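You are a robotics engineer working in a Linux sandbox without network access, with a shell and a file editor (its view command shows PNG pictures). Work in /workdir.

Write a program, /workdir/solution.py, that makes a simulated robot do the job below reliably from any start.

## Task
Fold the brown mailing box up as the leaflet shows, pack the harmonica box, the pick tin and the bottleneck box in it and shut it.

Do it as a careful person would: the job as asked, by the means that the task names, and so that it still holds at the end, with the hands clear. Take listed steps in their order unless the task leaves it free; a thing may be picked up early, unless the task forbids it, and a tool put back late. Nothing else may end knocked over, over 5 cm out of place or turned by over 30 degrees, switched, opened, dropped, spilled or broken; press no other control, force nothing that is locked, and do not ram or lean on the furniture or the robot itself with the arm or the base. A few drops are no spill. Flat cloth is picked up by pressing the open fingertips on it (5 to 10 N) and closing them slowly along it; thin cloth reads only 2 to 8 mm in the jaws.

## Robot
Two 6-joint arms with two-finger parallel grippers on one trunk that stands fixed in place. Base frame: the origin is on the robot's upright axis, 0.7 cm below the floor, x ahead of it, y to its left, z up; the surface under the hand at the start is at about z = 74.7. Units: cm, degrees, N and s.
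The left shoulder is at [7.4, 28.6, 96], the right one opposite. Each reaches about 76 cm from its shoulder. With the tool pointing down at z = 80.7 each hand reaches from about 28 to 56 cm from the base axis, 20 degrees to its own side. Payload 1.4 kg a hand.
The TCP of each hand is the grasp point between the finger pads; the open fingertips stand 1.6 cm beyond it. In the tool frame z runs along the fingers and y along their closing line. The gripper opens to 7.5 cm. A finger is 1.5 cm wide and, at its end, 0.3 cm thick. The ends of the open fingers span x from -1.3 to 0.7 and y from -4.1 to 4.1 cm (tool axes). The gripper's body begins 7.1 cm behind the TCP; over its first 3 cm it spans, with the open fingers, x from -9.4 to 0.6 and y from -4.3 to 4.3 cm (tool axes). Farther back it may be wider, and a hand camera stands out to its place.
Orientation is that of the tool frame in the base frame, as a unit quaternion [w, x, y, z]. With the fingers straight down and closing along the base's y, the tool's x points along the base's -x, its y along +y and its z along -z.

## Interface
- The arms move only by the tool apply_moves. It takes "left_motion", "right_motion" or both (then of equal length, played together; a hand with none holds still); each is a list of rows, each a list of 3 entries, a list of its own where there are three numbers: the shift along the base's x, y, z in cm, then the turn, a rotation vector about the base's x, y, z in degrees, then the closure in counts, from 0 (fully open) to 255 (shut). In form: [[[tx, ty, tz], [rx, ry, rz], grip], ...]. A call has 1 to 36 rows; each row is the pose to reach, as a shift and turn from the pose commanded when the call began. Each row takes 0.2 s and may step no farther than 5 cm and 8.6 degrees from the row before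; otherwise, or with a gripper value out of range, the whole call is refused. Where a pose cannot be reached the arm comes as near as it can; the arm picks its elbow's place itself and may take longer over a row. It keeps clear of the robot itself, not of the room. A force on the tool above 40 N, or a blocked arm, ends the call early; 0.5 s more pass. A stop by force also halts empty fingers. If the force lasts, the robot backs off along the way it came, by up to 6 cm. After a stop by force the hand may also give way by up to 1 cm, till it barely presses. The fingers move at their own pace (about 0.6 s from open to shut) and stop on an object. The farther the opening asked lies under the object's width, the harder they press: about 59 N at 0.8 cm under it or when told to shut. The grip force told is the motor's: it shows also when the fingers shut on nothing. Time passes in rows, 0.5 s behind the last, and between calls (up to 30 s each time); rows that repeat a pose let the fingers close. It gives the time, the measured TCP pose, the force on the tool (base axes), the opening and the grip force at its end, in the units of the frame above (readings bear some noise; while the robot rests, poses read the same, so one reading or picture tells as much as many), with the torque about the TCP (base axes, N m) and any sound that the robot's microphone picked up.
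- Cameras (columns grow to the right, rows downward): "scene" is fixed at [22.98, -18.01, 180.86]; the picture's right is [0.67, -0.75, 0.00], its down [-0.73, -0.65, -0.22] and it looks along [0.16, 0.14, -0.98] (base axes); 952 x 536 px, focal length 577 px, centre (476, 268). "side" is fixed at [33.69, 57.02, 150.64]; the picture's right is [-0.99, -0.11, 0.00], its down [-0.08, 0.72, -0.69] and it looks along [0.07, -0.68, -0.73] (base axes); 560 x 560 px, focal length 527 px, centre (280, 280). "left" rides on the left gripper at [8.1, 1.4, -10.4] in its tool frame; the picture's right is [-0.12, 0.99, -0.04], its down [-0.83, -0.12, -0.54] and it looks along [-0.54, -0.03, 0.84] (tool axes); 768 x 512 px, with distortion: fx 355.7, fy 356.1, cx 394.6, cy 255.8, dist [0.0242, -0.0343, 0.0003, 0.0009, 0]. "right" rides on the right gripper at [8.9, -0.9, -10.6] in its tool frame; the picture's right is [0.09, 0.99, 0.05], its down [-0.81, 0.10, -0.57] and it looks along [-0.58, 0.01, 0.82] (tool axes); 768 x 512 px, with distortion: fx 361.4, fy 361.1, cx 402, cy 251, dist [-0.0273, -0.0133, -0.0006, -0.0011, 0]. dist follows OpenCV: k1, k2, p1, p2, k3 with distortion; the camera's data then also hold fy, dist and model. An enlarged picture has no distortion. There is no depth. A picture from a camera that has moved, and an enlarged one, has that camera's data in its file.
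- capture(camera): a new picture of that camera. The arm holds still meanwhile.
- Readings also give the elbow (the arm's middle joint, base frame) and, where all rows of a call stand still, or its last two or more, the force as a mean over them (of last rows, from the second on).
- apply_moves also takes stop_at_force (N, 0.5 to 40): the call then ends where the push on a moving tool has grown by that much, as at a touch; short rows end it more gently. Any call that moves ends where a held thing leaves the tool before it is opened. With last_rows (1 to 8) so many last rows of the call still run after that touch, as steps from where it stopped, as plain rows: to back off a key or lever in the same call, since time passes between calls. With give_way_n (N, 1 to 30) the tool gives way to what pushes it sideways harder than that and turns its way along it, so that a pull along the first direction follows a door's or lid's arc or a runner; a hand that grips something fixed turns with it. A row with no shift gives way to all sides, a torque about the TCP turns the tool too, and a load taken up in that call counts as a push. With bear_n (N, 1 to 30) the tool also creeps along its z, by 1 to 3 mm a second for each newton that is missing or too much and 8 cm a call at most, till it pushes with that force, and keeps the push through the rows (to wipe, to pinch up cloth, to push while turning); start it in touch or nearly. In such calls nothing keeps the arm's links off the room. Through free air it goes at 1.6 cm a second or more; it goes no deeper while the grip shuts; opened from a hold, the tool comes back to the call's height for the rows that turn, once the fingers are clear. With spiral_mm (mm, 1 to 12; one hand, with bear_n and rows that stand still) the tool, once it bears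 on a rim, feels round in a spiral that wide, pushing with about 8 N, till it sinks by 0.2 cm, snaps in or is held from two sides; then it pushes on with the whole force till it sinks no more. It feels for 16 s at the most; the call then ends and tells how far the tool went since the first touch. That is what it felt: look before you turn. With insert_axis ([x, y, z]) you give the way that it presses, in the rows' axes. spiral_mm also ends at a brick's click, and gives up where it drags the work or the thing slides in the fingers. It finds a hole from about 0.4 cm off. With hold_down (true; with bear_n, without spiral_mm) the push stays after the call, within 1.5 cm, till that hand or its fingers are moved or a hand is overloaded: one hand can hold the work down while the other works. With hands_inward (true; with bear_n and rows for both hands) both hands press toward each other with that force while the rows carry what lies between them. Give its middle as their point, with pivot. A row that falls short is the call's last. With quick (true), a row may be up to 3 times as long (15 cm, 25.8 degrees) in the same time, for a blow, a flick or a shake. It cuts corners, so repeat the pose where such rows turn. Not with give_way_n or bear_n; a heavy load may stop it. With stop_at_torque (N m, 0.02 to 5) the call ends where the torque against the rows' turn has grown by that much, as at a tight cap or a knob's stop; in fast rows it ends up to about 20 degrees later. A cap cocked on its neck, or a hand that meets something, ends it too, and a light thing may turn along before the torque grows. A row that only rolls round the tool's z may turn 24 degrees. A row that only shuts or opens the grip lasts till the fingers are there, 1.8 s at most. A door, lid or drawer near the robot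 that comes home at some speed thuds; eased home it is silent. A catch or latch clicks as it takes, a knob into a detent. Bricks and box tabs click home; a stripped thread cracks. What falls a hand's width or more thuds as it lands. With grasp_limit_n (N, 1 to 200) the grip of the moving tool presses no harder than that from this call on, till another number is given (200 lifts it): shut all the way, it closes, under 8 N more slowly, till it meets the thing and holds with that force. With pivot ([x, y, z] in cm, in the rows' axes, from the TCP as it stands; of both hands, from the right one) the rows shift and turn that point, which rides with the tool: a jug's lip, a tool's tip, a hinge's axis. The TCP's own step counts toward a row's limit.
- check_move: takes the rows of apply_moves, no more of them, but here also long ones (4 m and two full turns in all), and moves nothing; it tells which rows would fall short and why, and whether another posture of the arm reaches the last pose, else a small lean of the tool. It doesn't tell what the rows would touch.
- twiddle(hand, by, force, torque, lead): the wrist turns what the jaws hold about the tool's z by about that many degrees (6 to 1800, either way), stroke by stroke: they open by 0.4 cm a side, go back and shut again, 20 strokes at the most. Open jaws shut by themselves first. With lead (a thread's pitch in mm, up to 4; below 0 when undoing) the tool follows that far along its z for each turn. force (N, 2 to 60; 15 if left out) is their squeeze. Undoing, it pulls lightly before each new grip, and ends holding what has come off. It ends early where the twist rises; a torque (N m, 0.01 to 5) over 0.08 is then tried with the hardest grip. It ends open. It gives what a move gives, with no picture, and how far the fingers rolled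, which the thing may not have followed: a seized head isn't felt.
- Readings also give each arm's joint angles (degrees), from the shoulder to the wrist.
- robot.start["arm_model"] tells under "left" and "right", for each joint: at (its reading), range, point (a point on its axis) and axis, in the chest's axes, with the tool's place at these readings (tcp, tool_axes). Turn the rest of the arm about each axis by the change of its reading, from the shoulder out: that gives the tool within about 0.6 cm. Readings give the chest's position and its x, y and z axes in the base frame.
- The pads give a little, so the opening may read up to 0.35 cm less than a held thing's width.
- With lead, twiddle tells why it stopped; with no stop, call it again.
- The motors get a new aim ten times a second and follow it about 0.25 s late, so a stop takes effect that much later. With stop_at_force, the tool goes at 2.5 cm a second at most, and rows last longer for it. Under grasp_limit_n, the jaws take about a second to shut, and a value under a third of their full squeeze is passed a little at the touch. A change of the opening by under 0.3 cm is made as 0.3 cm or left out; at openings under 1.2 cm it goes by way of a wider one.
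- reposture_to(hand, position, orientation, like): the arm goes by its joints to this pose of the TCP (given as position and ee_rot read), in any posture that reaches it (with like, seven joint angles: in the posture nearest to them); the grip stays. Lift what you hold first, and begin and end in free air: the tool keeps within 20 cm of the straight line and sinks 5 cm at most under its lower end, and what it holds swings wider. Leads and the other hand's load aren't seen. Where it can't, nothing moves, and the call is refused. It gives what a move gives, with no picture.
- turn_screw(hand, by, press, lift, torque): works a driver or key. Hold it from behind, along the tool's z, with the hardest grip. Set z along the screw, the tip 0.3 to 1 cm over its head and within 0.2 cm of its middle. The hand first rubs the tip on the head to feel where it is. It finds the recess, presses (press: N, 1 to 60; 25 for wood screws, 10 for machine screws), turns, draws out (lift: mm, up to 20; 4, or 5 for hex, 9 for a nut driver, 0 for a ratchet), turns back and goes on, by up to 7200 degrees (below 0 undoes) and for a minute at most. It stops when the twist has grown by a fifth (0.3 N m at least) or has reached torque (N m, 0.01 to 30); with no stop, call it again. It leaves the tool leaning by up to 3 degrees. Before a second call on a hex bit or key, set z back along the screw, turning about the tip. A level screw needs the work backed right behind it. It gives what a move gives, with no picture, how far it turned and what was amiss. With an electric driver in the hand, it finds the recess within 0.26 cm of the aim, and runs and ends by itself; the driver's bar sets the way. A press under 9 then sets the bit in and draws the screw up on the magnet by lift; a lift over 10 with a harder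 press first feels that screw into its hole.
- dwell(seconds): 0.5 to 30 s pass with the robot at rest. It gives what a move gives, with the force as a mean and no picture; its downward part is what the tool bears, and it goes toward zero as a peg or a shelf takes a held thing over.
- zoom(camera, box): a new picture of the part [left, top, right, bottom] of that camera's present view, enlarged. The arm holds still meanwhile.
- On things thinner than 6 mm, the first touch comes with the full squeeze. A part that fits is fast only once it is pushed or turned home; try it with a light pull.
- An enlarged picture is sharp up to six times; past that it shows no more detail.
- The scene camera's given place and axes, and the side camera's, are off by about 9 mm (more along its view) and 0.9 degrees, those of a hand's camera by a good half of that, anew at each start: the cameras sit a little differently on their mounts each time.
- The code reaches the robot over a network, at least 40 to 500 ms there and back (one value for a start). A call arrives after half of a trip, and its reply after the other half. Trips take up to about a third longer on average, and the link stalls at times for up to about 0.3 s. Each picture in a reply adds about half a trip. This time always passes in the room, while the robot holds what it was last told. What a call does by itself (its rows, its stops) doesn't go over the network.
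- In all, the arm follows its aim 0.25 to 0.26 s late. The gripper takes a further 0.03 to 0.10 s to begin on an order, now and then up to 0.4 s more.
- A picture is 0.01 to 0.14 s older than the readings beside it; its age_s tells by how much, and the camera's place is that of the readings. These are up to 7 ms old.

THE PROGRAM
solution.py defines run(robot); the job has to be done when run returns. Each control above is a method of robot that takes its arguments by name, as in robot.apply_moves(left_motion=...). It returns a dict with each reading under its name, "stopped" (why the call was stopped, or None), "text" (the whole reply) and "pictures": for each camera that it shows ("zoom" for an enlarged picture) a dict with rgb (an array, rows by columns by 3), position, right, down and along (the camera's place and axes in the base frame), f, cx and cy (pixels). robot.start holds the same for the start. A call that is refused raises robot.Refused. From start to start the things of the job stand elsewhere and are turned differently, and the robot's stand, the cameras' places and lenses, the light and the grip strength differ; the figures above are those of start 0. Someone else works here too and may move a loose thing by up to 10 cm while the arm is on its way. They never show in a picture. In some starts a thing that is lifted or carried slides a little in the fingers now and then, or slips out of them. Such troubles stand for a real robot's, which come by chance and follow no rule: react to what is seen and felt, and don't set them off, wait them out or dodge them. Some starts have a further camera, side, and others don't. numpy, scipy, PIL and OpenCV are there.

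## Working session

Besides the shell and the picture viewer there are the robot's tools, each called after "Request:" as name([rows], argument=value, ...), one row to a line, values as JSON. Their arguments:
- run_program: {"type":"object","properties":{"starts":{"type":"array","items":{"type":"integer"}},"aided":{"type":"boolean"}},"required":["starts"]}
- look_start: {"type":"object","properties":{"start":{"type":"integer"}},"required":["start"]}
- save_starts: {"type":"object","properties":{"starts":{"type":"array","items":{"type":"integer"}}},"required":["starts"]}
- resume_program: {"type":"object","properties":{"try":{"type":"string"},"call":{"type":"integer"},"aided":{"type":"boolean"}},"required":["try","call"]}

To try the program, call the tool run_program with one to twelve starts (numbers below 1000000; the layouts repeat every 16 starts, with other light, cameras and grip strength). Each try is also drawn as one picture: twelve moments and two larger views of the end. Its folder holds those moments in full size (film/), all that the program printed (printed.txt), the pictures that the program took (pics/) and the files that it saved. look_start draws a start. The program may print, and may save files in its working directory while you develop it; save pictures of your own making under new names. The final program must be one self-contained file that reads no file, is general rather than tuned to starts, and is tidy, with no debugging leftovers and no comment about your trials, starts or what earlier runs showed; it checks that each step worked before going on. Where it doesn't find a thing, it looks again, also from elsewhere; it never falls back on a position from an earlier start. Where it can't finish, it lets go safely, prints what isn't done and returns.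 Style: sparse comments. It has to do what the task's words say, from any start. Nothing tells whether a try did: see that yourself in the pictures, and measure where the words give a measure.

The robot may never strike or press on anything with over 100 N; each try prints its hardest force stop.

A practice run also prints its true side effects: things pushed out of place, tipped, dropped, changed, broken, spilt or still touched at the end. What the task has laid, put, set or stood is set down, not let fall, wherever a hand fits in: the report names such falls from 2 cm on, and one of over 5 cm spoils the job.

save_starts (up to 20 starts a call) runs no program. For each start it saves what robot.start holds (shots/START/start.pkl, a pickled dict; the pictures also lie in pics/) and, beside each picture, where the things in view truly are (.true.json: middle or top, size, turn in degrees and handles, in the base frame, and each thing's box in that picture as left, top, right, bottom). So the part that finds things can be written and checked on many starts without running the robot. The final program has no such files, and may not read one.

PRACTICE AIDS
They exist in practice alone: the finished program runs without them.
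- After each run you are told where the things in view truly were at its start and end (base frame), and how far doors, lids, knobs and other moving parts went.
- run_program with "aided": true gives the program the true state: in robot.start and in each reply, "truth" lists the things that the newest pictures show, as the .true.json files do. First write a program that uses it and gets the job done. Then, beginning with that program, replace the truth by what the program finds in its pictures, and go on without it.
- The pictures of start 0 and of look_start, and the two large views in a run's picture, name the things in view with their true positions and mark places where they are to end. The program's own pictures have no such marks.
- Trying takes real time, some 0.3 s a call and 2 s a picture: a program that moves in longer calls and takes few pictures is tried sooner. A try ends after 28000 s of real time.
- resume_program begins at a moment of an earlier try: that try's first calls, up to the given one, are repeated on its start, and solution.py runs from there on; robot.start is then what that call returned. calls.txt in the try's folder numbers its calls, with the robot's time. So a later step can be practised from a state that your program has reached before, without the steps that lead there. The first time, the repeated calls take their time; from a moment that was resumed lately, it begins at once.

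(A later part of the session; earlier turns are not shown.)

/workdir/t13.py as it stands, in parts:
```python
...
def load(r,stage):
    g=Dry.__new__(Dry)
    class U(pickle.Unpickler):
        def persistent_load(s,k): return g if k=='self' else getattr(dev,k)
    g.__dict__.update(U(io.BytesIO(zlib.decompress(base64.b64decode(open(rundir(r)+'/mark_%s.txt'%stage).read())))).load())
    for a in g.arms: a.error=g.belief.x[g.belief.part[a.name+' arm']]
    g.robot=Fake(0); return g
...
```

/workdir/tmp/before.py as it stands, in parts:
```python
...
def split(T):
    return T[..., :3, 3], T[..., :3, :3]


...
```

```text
truly, at the end (base frame, cm): brown mailing box middle [30.3, -8.7, 73.4], turned -155.0 degrees; harmonica box middle [51.5, -8.4, 75.3], turned 14.0 degrees; brown mailing box inside top [30.3, -8.8, 73.6], turned -155.0 degrees; pick tin middle [50.8, 0.4, 75.4], turned 170.0 degrees; bottleneck box middle [52.4, 7.9, 75.6], turned 130.0 degrees; teal band t-shirt middle [27.7, -44.7, 76.5], its own corners (two of the hem, then the upper outer ends) [[19.8, -45.3, 73.4], [27.0, -44.3, 73.4], [32.8, -54.4, 73.4], [22.0, -37.1, 73.4]], the middle of its top edge [36.1, -46.8, 73.8], 21% lying open; brown mailing box right lid wing middle [30.5, -33.6, 77.1], turned to 0.1 degrees (shut 90.0, open 0.0); brown mailing box lid flap middle [43.3, -37.1, 81.5], turned to 54.6 degrees (shut 90.0, open 0.0); brown mailing box lid middle [39.6, -29.0, 77.0], turned to 5.6 degrees (shut 90.0, open 0.0); brown mailing box right back ear middle [28.7, -19.2, 76.0], turned to 88.5 degrees (shut 90.0, open 0.0); folded teal t-shirt middle [53.9, -47.2, 76.2]
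truly, parts that move: brown mailing box left side turns from 90 (shut) to 0 (open) degrees: 0 at the start, 0 to 141.8 on the way, 88.7 at the end; brown mailing box front wall turns from 90 (shut) to 0 (open) degrees: -0 at the start, -0 to 93.4 on the way, 89.5 at the end; brown mailing box left front ear turns from 90 (shut) to 0 (open) degrees: -0 at the start, -14.9 to 131.4 on the way, 89.6 at the end; brown mailing box wall top turns from 90 (shut) to 0 (open) degrees: -0 at the start, -0 to 97.2 on the way, 80.5 at the end; brown mailing box back wall turns from 90 (shut) to 0 (open) degrees: -0 at the start, -2.6 to 88.5 on the way, 11.6 at the end; brown mailing box left back ear turns from 90 (shut) to 0 (open) degrees: 0 at the start, -14.9 to 151 on the way, 88.8 at the end; brown mailing box right side turns from 90 (shut) to 0 (open) degrees: 0 at the start, 0 to 139 on the way, 88.8 at the end; brown mailing box inner wall turns from 90 (shut) to 0 (open) degrees: 0 at the start, 0 to 108.9 on the way, 98.6 at the end
Not done: fold the wings and the flap, pack the three things, shut the lid (the wing+ stays at 0 degrees).

start 1668: the program ran to its end; ended at 1237 s after 531 calls; force stops 0; side effects: none; picture: runs/099_start1668/film.png
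truly, at the start (base frame, cm): brown mailing box middle [43.3, 5.6, 73.6], turned -5.0 degrees; harmonica box middle [54.2, -22.6, 75.6], turned -37.0 degrees; brown mailing box inside top [43.3, 5.8, 73.8], turned -5.0 degrees; pick tin middle [53.0, -32.1, 75.4], turned 121.0 degrees; bottleneck box middle [48.2, -37.4, 75.8], turned 154.0 degrees; brown mailing box left side middle [32.1, 6.5, 73.6], turned to 0.0 degrees (shut 90.0, open 0.0); brown mailing box left front ear middle [31.1, -5.2, 73.6], turned to -0.0 degrees (shut 90.0, open 0.0); brown mailing box left back ear middle [33.1, 18.2, 73.6], turned to 0.0 degrees (shut 90.0, open 0.0); brown mailing box front wall middle [42.3, -6.1, 73.6], turned to -0.0 degrees (shut 90.0, open 0.0); brown mailing box wall top middle [42.1, -8.9, 73.6], turned to -0.0 degrees (shut 90.0, open 0.0); brown mailing box back wall middle [44.2, 17.3, 73.6], turned to -0.0 degrees (shut 90.0, open 0.0); brown mailing box inner wall middle [41.8, -11.8, 73.6], turned to -0.0 degrees (shut 90.0, open 0.0); brown mailing box left lid wing middle [35.0, 29.6, 73.6], turned to 0.0 degrees (shut 90.0, open 0.0); brown mailing box right side middle [54.4, 4.7, 73.6], turned to 0.0 degrees (shut 90.0, open 0.0); brown mailing box right front ear middle [53.5, -7.0, 73.6], turned to -0.0 degrees (shut 90.0, open 0.0); brown mailing box lid middle [45.1, 28.5, 73.6], turned to 0.0 degrees (shut 90.0, open 0.0)
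truly, at the end (base frame, cm): brown mailing box middle [42.2, -5.2, 73.6], turned 3.0 degrees; harmonica box middle [41.5, -1.4, 75.1], turned 3.0 degrees; brown mailing box inside top [42.2, -5.0, 73.8], turned 3.0 degrees; pick tin middle [46.3, -7.4, 74.9], turned 152.0 degrees; bottleneck box middle [39.0, -8.2, 75.2], turned -178.0 degrees; teal band t-shirt middle [25.5, -53.4, 76.6], its own corners (two of the hem, then the upper outer ends) [[17.6, -53.0, 73.6], [24.9, -52.9, 73.6], [29.4, -63.7, 73.6], [20.9, -45.1, 73.6]], the middle of its top edge [33.6, -56.5, 74.0], 20% lying open; folded teal t-shirt middle [54.7, -59.4, 76.4]; folded teal t-shirt middle [53.8, -59.3, 74.4]
truly, parts that move: brown mailing box left side turns from 90 (shut) to 0 (open) degrees: 0 at the start, 0 to 138.5 on the way, 89.6 at the end; brown mailing box left front ear turns from 90 (shut) to 0 (open) degrees: -0 at the start, -8 to 131.6 on the way, 89.6 at the end; brown mailing box left back ear turns from 90 (shut) to 0 (open) degrees: 0 at the start, -8 to 151.2 on the way, 89.8 at the end; brown mailing box front wall turns from 90 (shut) to 0 (open) degrees: -0 at the start, -0 to 93.4 on the way, 89.5 at the end; brown mailing box wall top turns from 90 (shut) to 0 (open) degrees: -0 at the start, -0 to 97.4 on the way, 80.6 at the end; brown mailing box back wall turns from 90 (shut) to 0 (open) degrees: -0 at the start, -2.5 to 90.5 on the way, 87.7 at the end; brown mailing box inner wall turns from 90 (shut) to 0 (open) degrees: -0 at the start, -0 to 107.7 on the way, 98.5 at the end; brown mailing box left lid wing turns from 90 (shut) to 0 (open) degrees: 0 at the start, 0 to 155 on the way, 91.8 at the end

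start 1685: the program ran to its end; ended at 1039 s after 536 calls; force stops 0; side effects: none; picture: runs/099_start1685/film.png
truly, at the start (base frame, cm): brown mailing box middle [45.9, 26.3, 73.3], turned 28.0 degrees; harmonica box middle [64.6, 2.1, 75.2], turned 137.0 degrees; brown mailing box inside top [45.8, 26.5, 73.5], turned 28.0 degrees; pick tin middle [61.9, -6.6, 75.1], turned -110.0 degrees; bottleneck box middle [54.8, -8.4, 75.6], turned 73.0 degrees; teal band t-shirt middle [44.8, -39.0, 76.3], its own corners (two of the hem, then the upper outer ends) [[37.0, -40.1, 73.3], [44.1, -38.6, 73.3], [50.6, -48.4, 73.3], [38.7, -31.8, 73.3]], the middle of its top edge [53.4, -40.5, 73.7], 20% lying open; brown mailing box left back ear middle [30.5, 31.3, 73.3], turned to 0.0 degrees (shut 90.0, open 0.0); brown mailing box left side middle [36.0, 21.0, 73.3], turned to 0.0 degrees (shut 90.0, open 0.0); brown mailing box back wall middle [40.3, 36.7, 73.3], turned to -0.0 degrees (shut 90.0, open 0.0); brown mailing box left lid wing middle [25.9, 42.0, 73.3], turned to 0.0 degrees (shut 90.0, open 0.0); brown mailing box lid middle [35.0, 46.5, 73.3], turned to 0.0 degrees (shut 90.0, open 0.0); brown mailing box left front ear middle [41.5, 10.7, 73.3], turned to -0.0 degrees (shut 90.0, open 0.0); brown mailing box right back ear middle [50.2, 41.9, 73.3], turned to 0.0 degrees (shut 90.0, open 0.0); brown mailing box front wall middle [51.4, 16.0, 73.3], turned to -0.0 degrees (shut 90.0, open 0.0); brown mailing box right side middle [55.7, 31.6, 73.3], turned to 0.0 degrees (shut 90.0, open 0.0); brown mailing box wall top middle [52.7, 13.4, 73.3], turned to -0.0 degrees (shut 90.0, open 0.0)
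truly, at the end (base frame, cm): brown mailing box middle [38.0, -2.8, 73.3], turned -10.0 degrees; harmonica box middle [39.0, 1.6, 74.6], turned 169.0 degrees; brown mailing box inside top [38.0, -2.6, 73.5], turned -10.0 degrees; pick tin middle [41.6, -5.4, 74.5], turned -88.0 degrees; bottleneck box middle [34.2, -4.5, 75.0], turned 80.0 degrees; teal band t-shirt middle [44.8, -39.0, 76.3], its own corners (two of the hem, then the upper outer ends) [[37.0, -40.1, 73.3], [44.1, -38.6, 73.3], [50.6, -48.4, 73.3], [38.7, -31.8, 73.3]], the middle of its top edge [53.4, -40.5, 73.7], 20% lying open
truly, parts that move: brown mailing box left back ear turns from 90 (shut) to 0 (open) degrees: 0 at the start, -12.1 to 151.4 on the way, 89.9 at the end; brown mailing box left side turns from 90 (shut) to 0 (open) degrees: 0 at the start, 0 to 140.4 on the way, 89.6 at the end; brown mailing box back wall turns from 90 (shut) to 0 (open) degrees: -0 at the start, -2.5 to 90.5 on the way, 87.7 at the end; brown mailing box left lid wing turns from 90 (shut) to 0 (open) degrees: 0 at the start, 0 to 148.4 on the way, 88 at the end; brown mailing box lid turns from 90 (shut) to 0 (open) degrees: 0 at the start, -1.2 to 94.5 on the way, 94.5 at the end; brown mailing box left front ear turns from 90 (shut) to 0 (open) degrees: -0 at the start, -12.1 to 130.8 on the way, 89.6 at the end; brown mailing box right back ear turns from 90 (shut) to 0 (open) degrees: 0 at the start, -16.4 to 151.7 on the way, 89.8 at the end; brown mailing box front wall turns from 90 (shut) to 0 (open) degrees: -0 at the start, -0 to 93.4 on the way, 89.5 at the end

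start 1702: the program ran to its end; ended at 1158 s after 583 calls; force stops 3, the hardest at 40 N; side effects: none; picture: runs/099_start1702/film.png
truly, at the start (base frame, cm): brown mailing box middle [41.5, 11.0, 75.0], turned 147.0 degrees; harmonica box middle [71.6, -26.1, 77.0], turned -93.0 degrees; brown mailing box inside top [41.4, 10.8, 75.1], turned 147.0 degrees; pick tin middle [65.5, -30.9, 76.9], turned -159.0 degrees; bottleneck box middle [57.6, -28.3, 77.2], turned -118.0 degrees; teal band t-shirt middle [32.2, -49.1, 78.0], its own corners (two of the hem, then the upper outer ends) [[24.3, -48.6, 75.0], [31.6, -48.7, 75.0], [36.0, -59.5, 74.9], [27.7, -40.8, 74.9]], the middle of its top edge [40.3, -52.3, 75.3], 20% lying open; brown mailing box right back ear middle [25.8, 7.4, 75.0], turned to 0.0 degrees (shut 90.0, open 0.0); brown mailing box right side middle [32.2, 17.2, 75.0], turned to 0.0 degrees (shut 90.0, open 0.0); brown mailing box back wall middle [35.1, 1.2, 75.0], turned to -0.0 degrees (shut 90.0, open 0.0); brown mailing box right lid wing middle [20.2, -2.8, 75.0], turned to 0.0 degrees (shut 90.0, open 0.0); brown mailing box lid middle [28.9, -8.2, 75.0], turned to -0.0 degrees (shut 90.0, open 0.0); brown mailing box left back ear middle [44.5, -4.9, 75.0], turned to 0.0 degrees (shut 90.0, open 0.0); brown mailing box right front ear middle [38.6, 27.0, 75.0], turned to -0.0 degrees (shut 90.0, open 0.0); brown mailing box left lid wing middle [37.2, -14.1, 75.0], turned to 0.0 degrees (shut 90.0, open 0.0); brown mailing box left side middle [50.9, 4.8, 75.0], turned to -0.0 degrees (shut 90.0, open 0.0); brown mailing box lid flap middle [23.0, -17.1, 75.0], turned to 0.0 degrees (shut 90.0, open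 0.0)
truly, at the end (base frame, cm): brown mailing box middle [40.8, 4.9, 75.0], turned 171.0 degrees; harmonica box middle [40.7, 0.5, 76.3], turned 172.0 degrees; brown mailing box inside top [40.8, 4.7, 75.1], turned 171.0 degrees; pick tin middle [37.5, 7.6, 76.3], turned 163.0 degrees; bottleneck box middle [44.6, 6.7, 76.6], turned 172.0 degrees; teal band t-shirt middle [32.2, -49.1, 78.0], its own corners (two of the hem, then the upper outer ends) [[24.3, -48.6, 75.0], [31.6, -48.7, 75.0], [36.0, -59.5, 74.9], [27.7, -40.8, 74.9]], the middle of its top edge [40.3, -52.3, 75.3], 20% lying open
truly, parts that move: brown mailing box right back ear turns from 90 (shut) to 0 (open) degrees: 0 at the start, -14.9 to 151.4 on the way, 89.8 at the end; brown mailing box right side turns from 90 (shut) to 0 (open) degrees: 0 at the start, 0 to 141.8 on the way, 89.6 at the end; brown mailing box back wall turns from 90 (shut) to 0 (open) degrees: -0 at the start, -2.3 to 90.5 on the way, 87.7 at the end; brown mailing box right lid wing turns from 90 (shut) to 0 (open) degrees: 0 at the start, 0 to 149.2 on the way, 88.6 at the end; brown mailing box lid turns from 90 (shut) to 0 (open) degrees: -0 at the start, -1 to 94.5 on the way, 94.5 at the end; brown mailing box left back ear turns from 90 (shut) to 0 (open) degrees: 0 at the start, -14.1 to 151.8 on the way, 89.9 at the end; brown mailing box right front ear turns from 90 (shut) to 0 (open) degrees: -0 at the start, -14.9 to 130.9 on the way, 89.6 at the end; brown mailing box left lid wing turns from 90 (shut) to 0 (open) degrees: 0 at the start, 0 to 161.5 on the way, 95.4 at the end

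start 1720: the program ran to its end; ended at 1302 s after 614 calls; force stops 0; side effects: none; picture: runs/099_start1720/film.png
truly, at the start (base frame, cm): brown mailing box middle [30.0, 8.8, 73.8], turned 169.0 degrees; harmonica box middle [55.1, -11.5, 75.9], turned -164.0 degrees; brown mailing box inside top [30.0, 8.6, 73.9], turned 169.0 degrees; pick tin middle [58.2, -19.2, 75.6], turned -130.0 degrees; bottleneck box middle [56.3, -27.4, 76.2], turned 127.0 degrees; brown mailing box front wall middle [32.2, 20.3, 73.8], turned to -0.0 degrees (shut 90.0, open 0.0); teal band t-shirt middle [27.1, -55.1, 76.8], its own corners (two of the hem, then the upper outer ends) [[19.2, -55.4, 73.8], [26.4, -54.7, 73.8], [31.8, -65.1, 73.8], [21.8, -47.3, 73.8]], the middle of its top edge [35.4, -57.5, 74.1], 20% lying open; brown mailing box left side middle [41.0, 6.7, 73.8], turned to 0.0 degrees (shut 90.0, open 0.0); brown mailing box wall top middle [32.8, 23.2, 73.8], turned to -0.0 degrees (shut 90.0, open 0.0); brown mailing box left front ear middle [43.2, 18.2, 73.8], turned to -0.0 degrees (shut 90.0, open 0.0); brown mailing box right side middle [19.0, 10.9, 73.8], turned to 0.0 degrees (shut 90.0, open 0.0); brown mailing box inner wall middle [33.3, 26.0, 73.8], turned to 0.0 degrees (shut 90.0, open 0.0); brown mailing box right front ear middle [21.2, 22.5, 73.8], turned to -0.0 degrees (shut 90.0, open 0.0); brown mailing box back wall middle [27.8, -2.7, 73.8], turned to -0.0 degrees (shut 90.0, open 0.0); brown mailing box left back ear middle [38.8, -4.8, 73.8], turned to 0.0 degrees (shut 90.0, open 0.0); brown mailing box right back ear middle [16.8, -0.5, 73.8], turned to 0.0 degrees (shut 90.0, open 0.0)
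truly, at the end (base frame, cm): brown mailing box middle [38.1, 6.4, 73.8], turned 168.0 degrees; harmonica box middle [36.9, 2.2, 75.2], turned 169.0 degrees; brown mailing box inside top [38.1, 6.2, 73.9], turned 168.0 degrees; pick tin middle [34.9, 9.4, 75.0], turned 129.0 degrees; bottleneck box middle [41.7, 8.3, 75.5], turned -162.0 degrees; teal band t-shirt middle [27.1, -55.1, 76.8], its own corners (two of the hem, then the upper outer ends) [[19.2, -55.4, 73.8], [26.4, -54.7, 73.8], [31.8, -65.1, 73.8], [21.8, -47.3, 73.8]], the middle of its top edge [35.4, -57.5, 74.1], 20% lying open; folded teal t-shirt middle [53.7, -55.6, 76.6]; folded teal t-shirt middle [53.0, -55.2, 74.6]
truly, parts that move: brown mailing box front wall turns from 90 (shut) to 0 (open) degrees: -0 at the start, -0 to 93.3 on the way, 89.5 at the end; brown mailing box left side turns from 90 (shut) to 0 (open) degrees: 0 at the start, 0 to 141.7 on the way, 89.6 at the end; brown mailing box wall top turns from 90 (shut) to 0 (open) degrees: -0 at the start, -0 to 96.7 on the way, 80.2 at the end; brown mailing box left front ear turns from 90 (shut) to 0 (open) degrees: -0 at the start, -14.8 to 131.1 on the way, 89.6 at the end; brown mailing box right side turns from 90 (shut) to 0 (open) degrees: 0 at the start, 0 to 141.9 on the way, 89.6 at the end; brown mailing box inner wall turns from 90 (shut) to 0 (open) degrees: 0 at the start, 0 to 108.8 on the way, 98.9 at the end; brown mailing box right front ear turns from 90 (shut) to 0 (open) degrees: -0 at the start, -16.2 to 130.9 on the way, 89.6 at the end; brown mailing box back wall turns from 90 (shut) to 0 (open) degrees: -0 at the start, -2.5 to 90.5 on the way, 87.7 at the end

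start 1738: the program ran to its end; ended at 988 s after 529 calls; force stops 0; side effects: none; picture: runs/099_start1738/film.png
truly, at the start (base frame, cm): brown mailing box middle [38.5, 14.1, 74.4], turned 164.0 degrees; harmonica box middle [59.8, -23.0, 76.4], turned -25.0 degrees; brown mailing box inside top [38.5, 14.0, 74.6], turned 164.0 degrees; pick tin middle [61.7, -15.2, 76.3], turned 22.0 degrees; bottleneck box middle [68.2, -9.4, 76.6], turned 163.0 degrees; brown mailing box lid middle [32.4, -7.9, 74.4], turned to 0.0 degrees (shut 90.0, open 0.0); brown mailing box lid flap middle [29.5, -18.3, 74.4], turned to 0.0 degrees (shut 90.0, open 0.0); brown mailing box back wall middle [35.4, 2.8, 74.4], turned to -0.0 degrees (shut 90.0, open 0.0); brown mailing box right back ear middle [24.6, 5.9, 74.4], turned to 0.0 degrees (shut 90.0, open 0.0); brown mailing box right side middle [27.7, 17.2, 74.4], turned to 0.0 degrees (shut 90.0, open 0.0); brown mailing box right lid wing middle [22.4, -5.5, 74.4], turned to 0.0 degrees (shut 90.0, open 0.0); brown mailing box left lid wing middle [42.1, -11.0, 74.4], turned to 0.0 degrees (shut 90.0, open 0.0); brown mailing box left back ear middle [46.2, -0.1, 74.4], turned to 0.0 degrees (shut 90.0, open 0.0); brown mailing box left side middle [49.3, 11.1, 74.4], turned to 0.0 degrees (shut 90.0, open 0.0); brown mailing box front wall middle [41.7, 25.4, 74.4], turned to -0.0 degrees (shut 90.0, open 0.0); brown mailing box right front ear middle [30.9, 28.5, 74.4], turned to -0.0 degrees (shut 90.0, open 0.0)
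truly, at the end (base frame, cm): brown mailing box middle [38.7, 3.7, 74.4], turned 174.0 degrees; harmonica box middle [34.4, 4.1, 75.8], turned 83.0 degrees; brown mailing box inside top [38.7, 3.5, 74.6], turned 174.0 degrees; pick tin middle [40.4, -0.5, 75.7], turned 137.0 degrees; bottleneck box middle [42.3, 6.7, 76.0], turned 175.0 degrees; teal band t-shirt middle [30.7, -48.8, 77.4], its own corners (two of the hem, then the upper outer ends) [[22.8, -48.4, 74.4], [30.1, -48.4, 74.4], [34.4, -59.2, 74.4], [26.2, -40.6, 74.4]], the middle of its top edge [38.8, -52.1, 74.8], 20% lying open
truly, parts that move: brown mailing box lid turns from 90 (shut) to 0 (open) degrees: 0 at the start, -1.6 to 94.5 on the way, 94.5 at the end; brown mailing box lid flap turns from 90 (shut) to 0 (open) degrees: 0 at the start, 0 to 106.6 on the way, 85.3 at the end; brown mailing box back wall turns from 90 (shut) to 0 (open) degrees: -0 at the start, -2.5 to 90.5 on the way, 87.7 at the end; brown mailing box right back ear turns from 90 (shut) to 0 (open) degrees: 0 at the start, -8.9 to 151.2 on the way, 89.9 at the end; brown mailing box right side turns from 90 (shut) to 0 (open) degrees: 0 at the start, 0 to 138.9 on the way, 89.6 at the end; brown mailing box right lid wing turns from 90 (shut) to 0 (open) degrees: 0 at the start, 0 to 152.1 on the way, 90 at the end; brown mailing box left lid wing turns from 90 (shut) to 0 (open) degrees: 0 at the start, 0 to 160.2 on the way, 94.6 at the end; brown mailing box left back ear turns from 90 (shut) to 0 (open) degrees: 0 at the start, -27.9 to 151.1 on the way, 89.9 at the end

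start 1756: the program ran to its end; ended at 1230 s after 544 calls; force stops 0; side effects: none; picture: runs/099_start1756/film.png
truly, at the start (base frame, cm): brown mailing box middle [48.3, 5.5, 73.2], turned 9.0 degrees; harmonica box middle [74.6, -37.8, 75.2], turned 9.0 degrees; brown mailing box inside top [48.3, 5.7, 73.3], turned 9.0 degrees; pick tin middle [71.1, -30.6, 75.1], turned 124.0 degrees; bottleneck box middle [70.8, -21.1, 75.6], turned 47.0 degrees; brown mailing box left back ear middle [35.3, 15.2, 73.2], turned to 0.0 degrees (shut 90.0, open 0.0); brown mailing box left side middle [37.2, 3.7, 73.2], turned to 0.0 degrees (shut 90.0, open 0.0); brown mailing box back wall middle [46.4, 17.1, 73.2], turned to -0.0 degrees (shut 90.0, open 0.0); brown mailing box left lid wing middle [34.5, 26.8, 73.2], turned to 0.0 degrees (shut 90.0, open 0.0); brown mailing box left front ear middle [39.1, -7.9, 73.2], turned to -0.0 degrees (shut 90.0, open 0.0); brown mailing box lid middle [44.6, 28.1, 73.2], turned to 0.0 degrees (shut 90.0, open 0.0); brown mailing box inner wall middle [51.1, -11.7, 73.2], turned to -0.0 degrees (shut 90.0, open 0.0); brown mailing box front wall middle [50.2, -6.1, 73.2], turned to -0.0 degrees (shut 90.0, open 0.0); brown mailing box wall top middle [50.6, -8.9, 73.2], turned to -0.0 degrees (shut 90.0, open 0.0); brown mailing box right back ear middle [57.4, 18.9, 73.2], turned to 0.0 degrees (shut 90.0, open 0.0); brown mailing box right side middle [59.3, 7.3, 73.2], turned to 0.0 degrees (shut 90.0, open 0.0)
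truly, at the end (base frame, cm): brown mailing box middle [39.9, -4.7, 73.2], turned 2.0 degrees; harmonica box middle [39.9, -9.2, 74.5], turned 4.0 degrees; brown mailing box inside top [39.9, -4.5, 73.3], turned 2.0 degrees; pick tin middle [35.9, -2.6, 74.4], turned 128.0 degrees; bottleneck box middle [43.0, -2.2, 74.9], turned 4.0 degrees; teal band t-shirt middle [38.6, -56.1, 76.2], its own corners (two of the hem, then the upper outer ends) [[30.7, -55.9, 73.2], [38.0, -55.7, 73.2], [42.7, -66.4, 73.1], [33.8, -48.0, 73.1]], the middle of its top edge [46.8, -59.1, 73.5], 20% lying open
truly, parts that move: brown mailing box left back ear turns from 90 (shut) to 0 (open) degrees: 0 at the start, -9.8 to 151 on the way, 89.8 at the end; brown mailing box left side turns from 90 (shut) to 0 (open) degrees: 0 at the start, 0 to 139.3 on the way, 89.6 at the end; brown mailing box back wall turns from 90 (shut) to 0 (open) degrees: -0 at the start, -2.5 to 90.5 on the way, 87.7 at the end; brown mailing box left lid wing turns from 90 (shut) to 0 (open) degrees: 0 at the start, 0 to 155.1 on the way, 91.9 at the end; brown mailing box left front ear turns from 90 (shut) to 0 (open) degrees: -0 at the start, -9.8 to 131.1 on the way, 89.6 at the end; brown mailing box lid turns from 90 (shut) to 0 (open) degrees: 0 at the start, -1.9 to 94.5 on the way, 94.5 at the end; brown mailing box inner wall turns from 90 (shut) to 0 (open) degrees: -0 at the start, -0 to 108.8 on the way, 99.2 at the end; brown mailing box front wall turns from 90 (shut) to 0 (open) degrees: -0 at the start, -0 to 93.5 on the way, 89.5 at the end

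start 1773: the program ran to its end; ended at 1188 s after 621 calls; force stops 0; side effects: none; picture: runs/099_start1773/film.png
truly, at the start (base frame, cm): brown mailing box middle [41.3, 11.0, 74.8], turned 160.0 degrees; harmonica box middle [72.6, -12.1, 76.9], turned 165.0 degrees; brown mailing box inside top [41.2, 10.8, 75.0], turned 160.0 degrees; pick tin middle [74.0, -19.9, 76.6], turned -129.0 degrees; bottleneck box middle [74.0, -28.2, 77.1], turned -24.0 degrees; brown mailing box right side middle [30.8, 14.9, 74.8], turned to -0.0 degrees (shut 90.0, open 0.0); brown mailing box right back ear middle [26.7, 4.0, 74.8], turned to 0.0 degrees (shut 90.0, open 0.0); brown mailing box back wall middle [37.2, 0.0, 74.8], turned to -0.0 degrees (shut 90.0, open 0.0); brown mailing box lid flap middle [29.6, -20.6, 74.8], turned to 0.0 degrees (shut 90.0, open 0.0); brown mailing box right front ear middle [34.9, 25.9, 74.8], turned to -0.0 degrees (shut 90.0, open 0.0); brown mailing box front wall middle [45.4, 22.0, 74.8], turned to -0.0 degrees (shut 90.0, open 0.0); brown mailing box lid middle [33.3, -10.5, 74.8], turned to -0.0 degrees (shut 90.0, open 0.0); brown mailing box right lid wing middle [23.6, -7.3, 74.8], turned to 0.0 degrees (shut 90.0, open 0.0); brown mailing box left side middle [51.8, 7.1, 74.8], turned to -0.0 degrees (shut 90.0, open 0.0); brown mailing box wall top middle [46.4, 24.7, 74.8], turned to -0.0 degrees (shut 90.0, open 0.0); brown mailing box left back ear middle [47.7, -3.9, 74.8], turned to 0.0 degrees (shut 90.0, open 0.0)
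truly, at the end (base frame, cm): brown mailing box middle [41.3, 4.6, 74.8], turned 180.0 degrees; harmonica box middle [41.5, 0.2, 76.3], turned -180.0 degrees; brown mailing box inside top [41.3, 4.5, 75.0], turned 180.0 degrees; pick tin middle [45.2, 8.7, 76.0], turned -133.0 degrees; bottleneck box middle [38.7, 7.4, 76.5], turned 0.0 degrees; teal band t-shirt middle [44.1, -51.4, 77.9], its own corners (two of the hem, then the upper outer ends) [[36.2, -52.2, 74.8], [43.4, -51.0, 74.8], [49.5, -61.0, 74.8], [38.2, -44.0, 74.8]], the middle of its top edge [52.6, -53.2, 75.2], 20% lying open
truly, parts that move: brown mailing box right side turns from 90 (shut) to 0 (open) degrees: -0 at the start, -0 to 139.8 on the way, 89.6 at the end; brown mailing box right back ear turns from 90 (shut) to 0 (open) degrees: 0 at the start, -10.8 to 151 on the way, 89.9 at the end; brown mailing box back wall turns from 90 (shut) to 0 (open) degrees: -0 at the start, -2.4 to 90.5 on the way, 87.7 at the end; brown mailing box lid flap turns from 90 (shut) to 0 (open) degrees: 0 at the start, 0 to 106.4 on the way, 85.3 at the end; brown mailing box right front ear turns from 90 (shut) to 0 (open) degrees: -0 at the start, -10.8 to 130.9 on the way, 89.6 at the end; brown mailing box front wall turns from 90 (shut) to 0 (open) degrees: -0 at the start, -0 to 93.6 on the way, 89.5 at the end; brown mailing box lid turns from 90 (shut) to 0 (open) degrees: -0 at the start, -1.3 to 94.5 on the way, 94.5 at the end; brown mailing box right lid wing turns from 90 (shut) to 0 (open) degrees: 0 at the start, 0 to 145.6 on the way, 88 at the end

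start 1790: the program ran to its end; ended at 1435 s after 603 calls; force stops 1, the hardest at 40 N; side effects: none; picture: runs/099_start1790/film.png
truly, at the start (base frame, cm): brown mailing box middle [41.0, 12.0, 74.0], turned 137.0 degrees; harmonica box middle [60.7, -1.0, 76.1], turned 42.0 degrees; brown mailing box inside top [40.9, 11.9, 74.2], turned 137.0 degrees; pick tin middle [64.0, -6.7, 75.9], turned -154.0 degrees; bottleneck box middle [70.3, -10.8, 76.3], turned -91.0 degrees; teal band t-shirt middle [43.1, -50.0, 77.0], its own corners (two of the hem, then the upper outer ends) [[35.3, -51.2, 74.0], [42.4, -49.7, 74.0], [49.0, -59.3, 74.0], [37.0, -42.9, 74.0]], the middle of its top edge [51.7, -51.5, 74.4], 20% lying open; brown mailing box right side middle [32.9, 19.7, 74.0], turned to 0.0 degrees (shut 90.0, open 0.0); brown mailing box right back ear middle [24.9, 11.2, 74.0], turned to 0.0 degrees (shut 90.0, open 0.0); brown mailing box back wall middle [33.0, 3.5, 74.0], turned to -0.0 degrees (shut 90.0, open 0.0); brown mailing box right front ear middle [41.0, 28.3, 74.0], turned to -0.0 degrees (shut 90.0, open 0.0); brown mailing box right lid wing middle [17.6, 2.1, 74.0], turned to 0.0 degrees (shut 90.0, open 0.0); brown mailing box front wall middle [49.1, 20.5, 74.0], turned to -0.0 degrees (shut 90.0, open 0.0); brown mailing box lid middle [25.3, -4.6, 74.0], turned to -0.0 degrees (shut 90.0, open 0.0); brown mailing box wall top middle [51.1, 22.6, 74.0], turned to -0.0 degrees (shut 90.0, open 0.0); brown mailing box left side middle [49.2, 4.3, 74.0], turned to -0.0 degrees (shut 90.0, open 0.0); brown mailing box left back ear middle [41.1, -4.2, 74.0], turned to 0.0 degrees (shut 90.0, open 0.0)
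truly, at the end (base frame, cm): brown mailing box middle [38.7, 5.4, 74.0], turned 163.0 degrees; harmonica box middle [37.8, 1.3, 75.5], turned -16.0 degrees; brown mailing box inside top [38.6, 5.3, 74.2], turned 163.0 degrees; pick tin middle [35.8, 8.8, 75.2], turned 158.0 degrees; bottleneck box middle [41.9, 7.4, 75.6], turned 163.0 degrees; teal band t-shirt middle [43.1, -50.0, 77.0], its own corners (two of the hem, then the upper outer ends) [[35.3, -51.2, 74.0], [42.4, -49.7, 74.0], [49.0, -59.3, 74.0], [37.0, -42.9, 74.0]], the middle of its top edge [51.7, -51.5, 74.4], 20% lying open
truly, parts that move: brown mailing box right side turns from 90 (shut) to 0 (open) degrees: 0 at the start, 0 to 142.8 on the way, 89.6 at the end; brown mailing box right back ear turns from 90 (shut) to 0 (open) degrees: 0 at the start, -18.6 to 150.9 on the way, 89.9 at the end; brown mailing box back wall turns from 90 (shut) to 0 (open) degrees: -0 at the start, -2.4 to 90.5 on the way, 87.7 at the end; brown mailing box right front ear turns from 90 (shut) to 0 (open) degrees: -0 at the start, -18.7 to 130.9 on the way, 89.6 at the end; brown mailing box right lid wing turns from 90 (shut) to 0 (open) degrees: 0 at the start, 0 to 153.3 on the way, 90.8 at the end; brown mailing box front wall turns from 90 (shut) to 0 (open) degrees: -0 at the start, -0 to 93 on the way, 89.5 at the end; brown mailing box lid turns from 90 (shut) to 0 (open) degrees: -0 at the start, -1.6 to 94.5 on the way, 94.5 at the end; brown mailing box wall top turns from 90 (shut) to 0 (open) degrees: -0 at the start, -0 to 97.2 on the way, 81.2 at the end
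```

```bash
cd /workdir && cat > ends.py <<'E'
import sys,glob
from PIL import Image,ImageDraw
ds=sorted(glob.glob(f'/workdir/runs/{sys.argv[1]}_*'))
o=Image.new('RGB',(4*390,((len(ds)+3)//4)*300))
for k,d in enumerate(ds):
    fs=sorted(glob.glob(d+'/pics/*.png'))
    f=[f for f in fs if 'left' in f or 'right' in f][-1] if len(sys.argv)>2 else sorted(glob.glob(d+'/film/*.png'))[-1]
    im=Image.open(f).convert('RGB'); w,h=im.size
    im=im.crop((int(w*.2),int(h*.22),int(w*.8),int(h*.96))).resize((390,300)); ImageDraw.Draw(im).text((4,4),d.split('_')[-1],fill='white')
    o.paste(im,((k%4)*390,(k//4)*300))
o.save('/workdir/tmp/v.png')
E
python3 ends.py 099; ls runs/099_start1651 runs/099_start1651/film; ls runs/099_start1651/pics | wc -l; ls runs/099_start1651/pics | tail -4; head -c 600 runs/099_start1651/calls.txt; grep -c click runs/099_start1600/calls.txt
```

```text
runs/099_start1651:
calls.txt
film
film.png
pics
printed.txt
solution.py

runs/099_start1651/film:
00_0s.png
01_42s.png
02_81s.png
03_125s.png
04_177s.png
05_250s.png
06_394s.png
07_554s.png
08_723s.png
09_845s.png
10_999s.png
11_1133s.png
394
523_zoom.json
523_zoom.png
524_left.json
524_left.png
1 3.2 s apply_moves
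2 5.6 s apply_moves
3 5.9 s capture
4 6.2 s zoom
5 6.6 s zoom
6 18.3 s apply_moves
7 18.6 s capture
8 18.9 s zoom
9 19.4 s capture
10 22.0 s apply_moves
11 22.3 s capture
12 22.6 s zoom
13 23.1 s capture
14 27.6 s apply_moves
15 27.9 s capture
16 34.4 s apply_moves
17 38.1 s apply_moves
18 38.4 s capture
19 38.8 s zoom
20 39.2 s capture
21 42.4 s apply_moves
22 42.6 s capture
23 43.1 s zoom
24 43.4 s capture
25 49.5 s apply_moves
26 49.8 s capture
27 54.9 s apply_moves
28 55.1 s zoom
29 55.5 s zoom
30 56.2 s zoom
31 56.7 s zoom
32 57.1 s zoom
33 58.6 s zoom
34 59.8 s zoom
30
```

View /workdir/tmp/v.png

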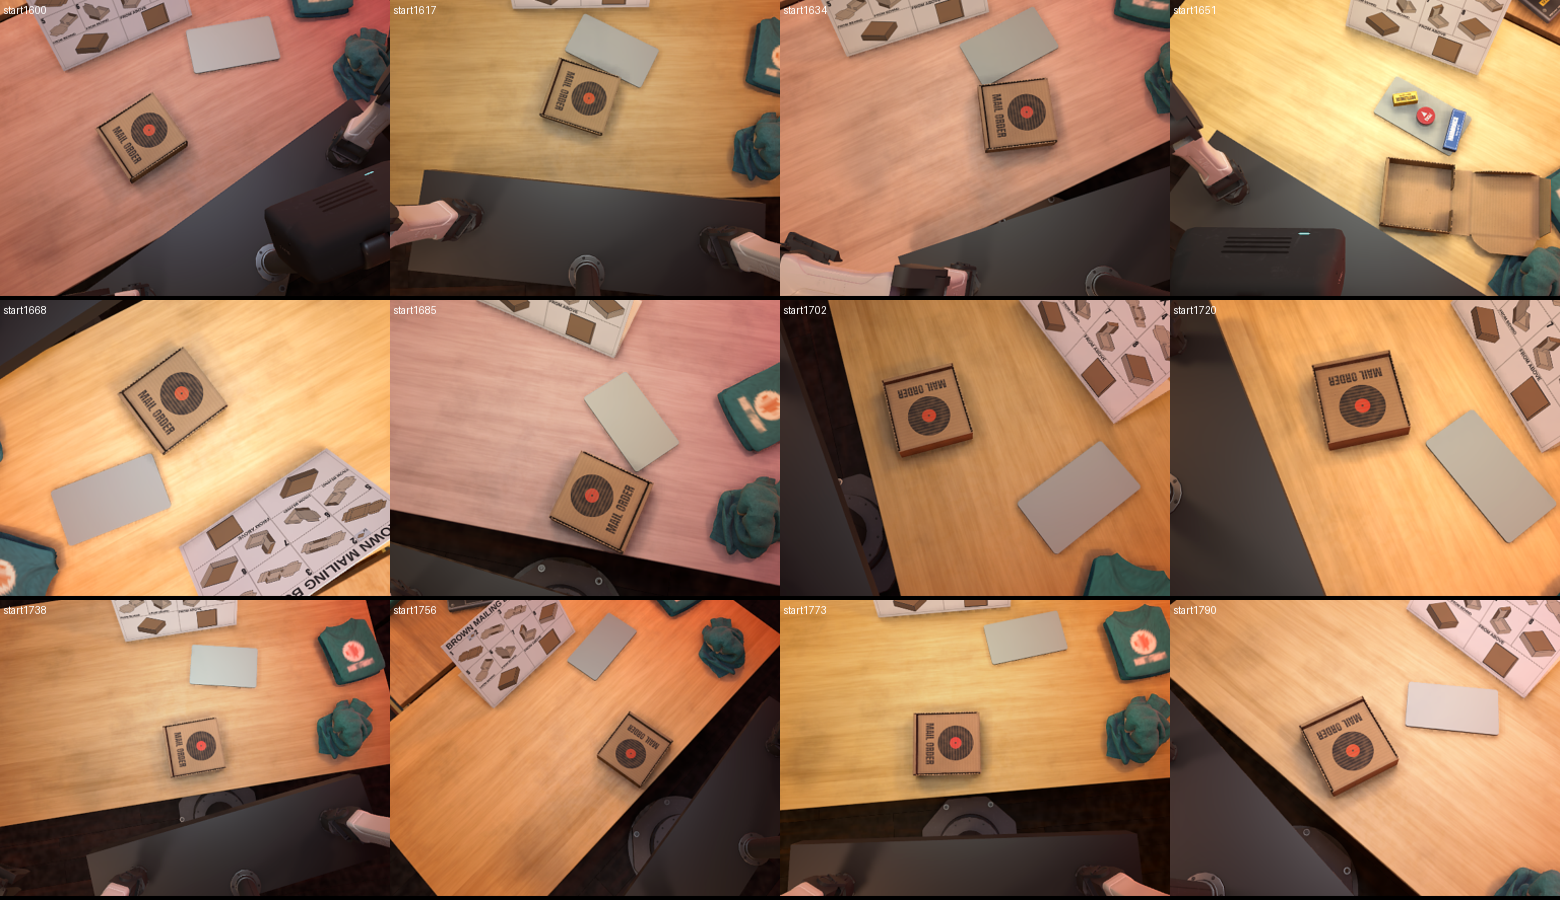

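```bash
cd /workdir; grep -n "click" runs/099_start1600/calls.txt | head; grep -v "apply_moves$\|zoom$\|capture$" runs/099_start1651/calls.txt | head -40; cat > pics.py <<'E'
"""contact sheet of a run's own scene zooms: RUN from to [cols] [size]"""
import sys,glob,json
import numpy as np
from PIL import Image,ImageDraw
d=sorted(glob.glob(f'/workdir/runs/{sys.argv[1]}*'))[0]; a,b=int(sys.argv[2]),int(sys.argv[3])
c=int(sys.argv[4]) if len(sys.argv)>4 else 6; s=int(sys.argv[5]) if len(sys.argv)>5 else 1560//c
fs=[f for f in sorted(glob.glob(d+'/pics/*_zoom.png')) if a<=int(f.split('/')[-1][:3])<=b]
def pos(f):
    j=json.load(open(f[:-3]+'json')); return j.get('position')
fs=[f for f in fs if pos(f)[2]>140]
p0=json.load(open(sorted(glob.glob(d+'/pics/*_scene.json'))[0]))['position']
fs=[f for f in fs if np.allclose(pos(f),p0,atol=1)]
o=Image.new('RGB',(c*s,((len(fs)+c-1)//c)*s))
for k,f in enumerate(fs):
    im=Image.open(f).convert('RGB').resize((s,s)); ImageDraw.Draw(im).text((4,4),f.split('/')[-1][:3],fill='blue'); o.paste(im,((k%c)*s,(k//c)*s))
o.save('/workdir/tmp/v.png'); print(len(fs))
E
python3 pics.py 099_start1651 290 530 7
```

```text
75 150.2 s dwell
125 250.1 s dwell
141 290.7 s dwell
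154 327.3 s dwell
183 394.4 s dwell
199 444.2 s dwell
214 482.4 s dwell
283 608.7 s dwell
293 636.8 s dwell
405 868.4 s dwell
32
```

View /workdir/tmp/v.png

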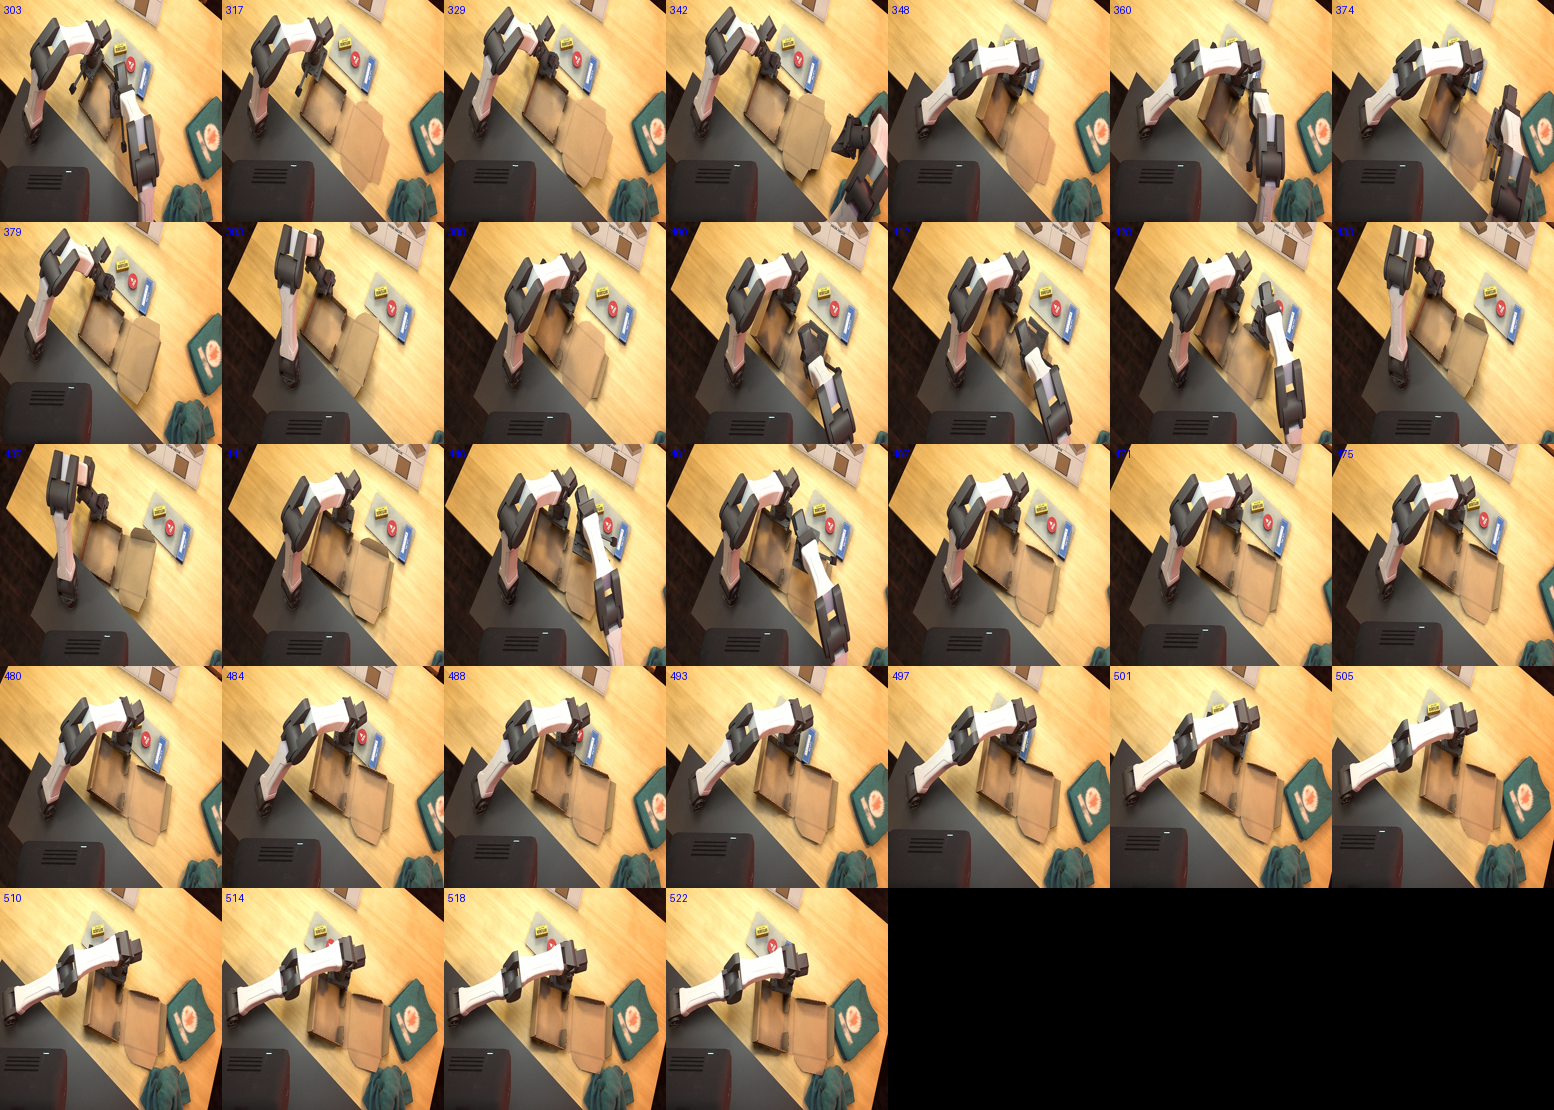

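```bash
cd /workdir && ls runs/099_start1651/pics | grep png | awk -F_ '$1>=325 && $1<=472' | tr '\n' ' ' | sed 's/.png//g'; python3 - <<'E'
from PIL import Image,ImageDraw
import glob
d='/workdir/runs/099_start1651/pics/'
L=[f for f in sorted(glob.glob(d+'*_left.png')) if 325<=int(f.split('/')[-1][:3])<=474]
print(len(L))
o=Image.new('RGB',(4*390,3*260))
for k,f in enumerate(L[:12]):
    im=Image.open(f).convert('RGB').resize((390,260)); ImageDraw.Draw(im).text((4,4),f.split('/')[-1][:3],fill='blue'); o.paste(im,((k%4)*390,(k//4)*260))
o.save('/workdir/tmp/v.png')
E
```

```text
329_zoom 330_zoom 331_left 334_right 342_zoom 343_zoom 344_right 348_zoom 349_zoom 350_left 352_right 360_zoom 361_zoom 362_right 364_right 374_zoom 375_zoom 376_right 379_zoom 380_zoom 381_left 383_zoom 384_zoom 385_left 388_zoom 389_zoom 390_left 392_right 400_zoom 401_zoom 402_right 405_right 412_zoom 413_zoom 414_right 416_right 428_zoom 429_zoom 430_right 433_zoom 434_zoom 435_left 437_zoom 438_zoom 439_left 441_zoom 442_zoom 443_left 445_right 446_zoom 448_zoom 449_right 450_right 451_right 461_zoom 462_zoom 463_right 467_zoom 468_zoom 469_left 471_zoom 472_zoom 10
```

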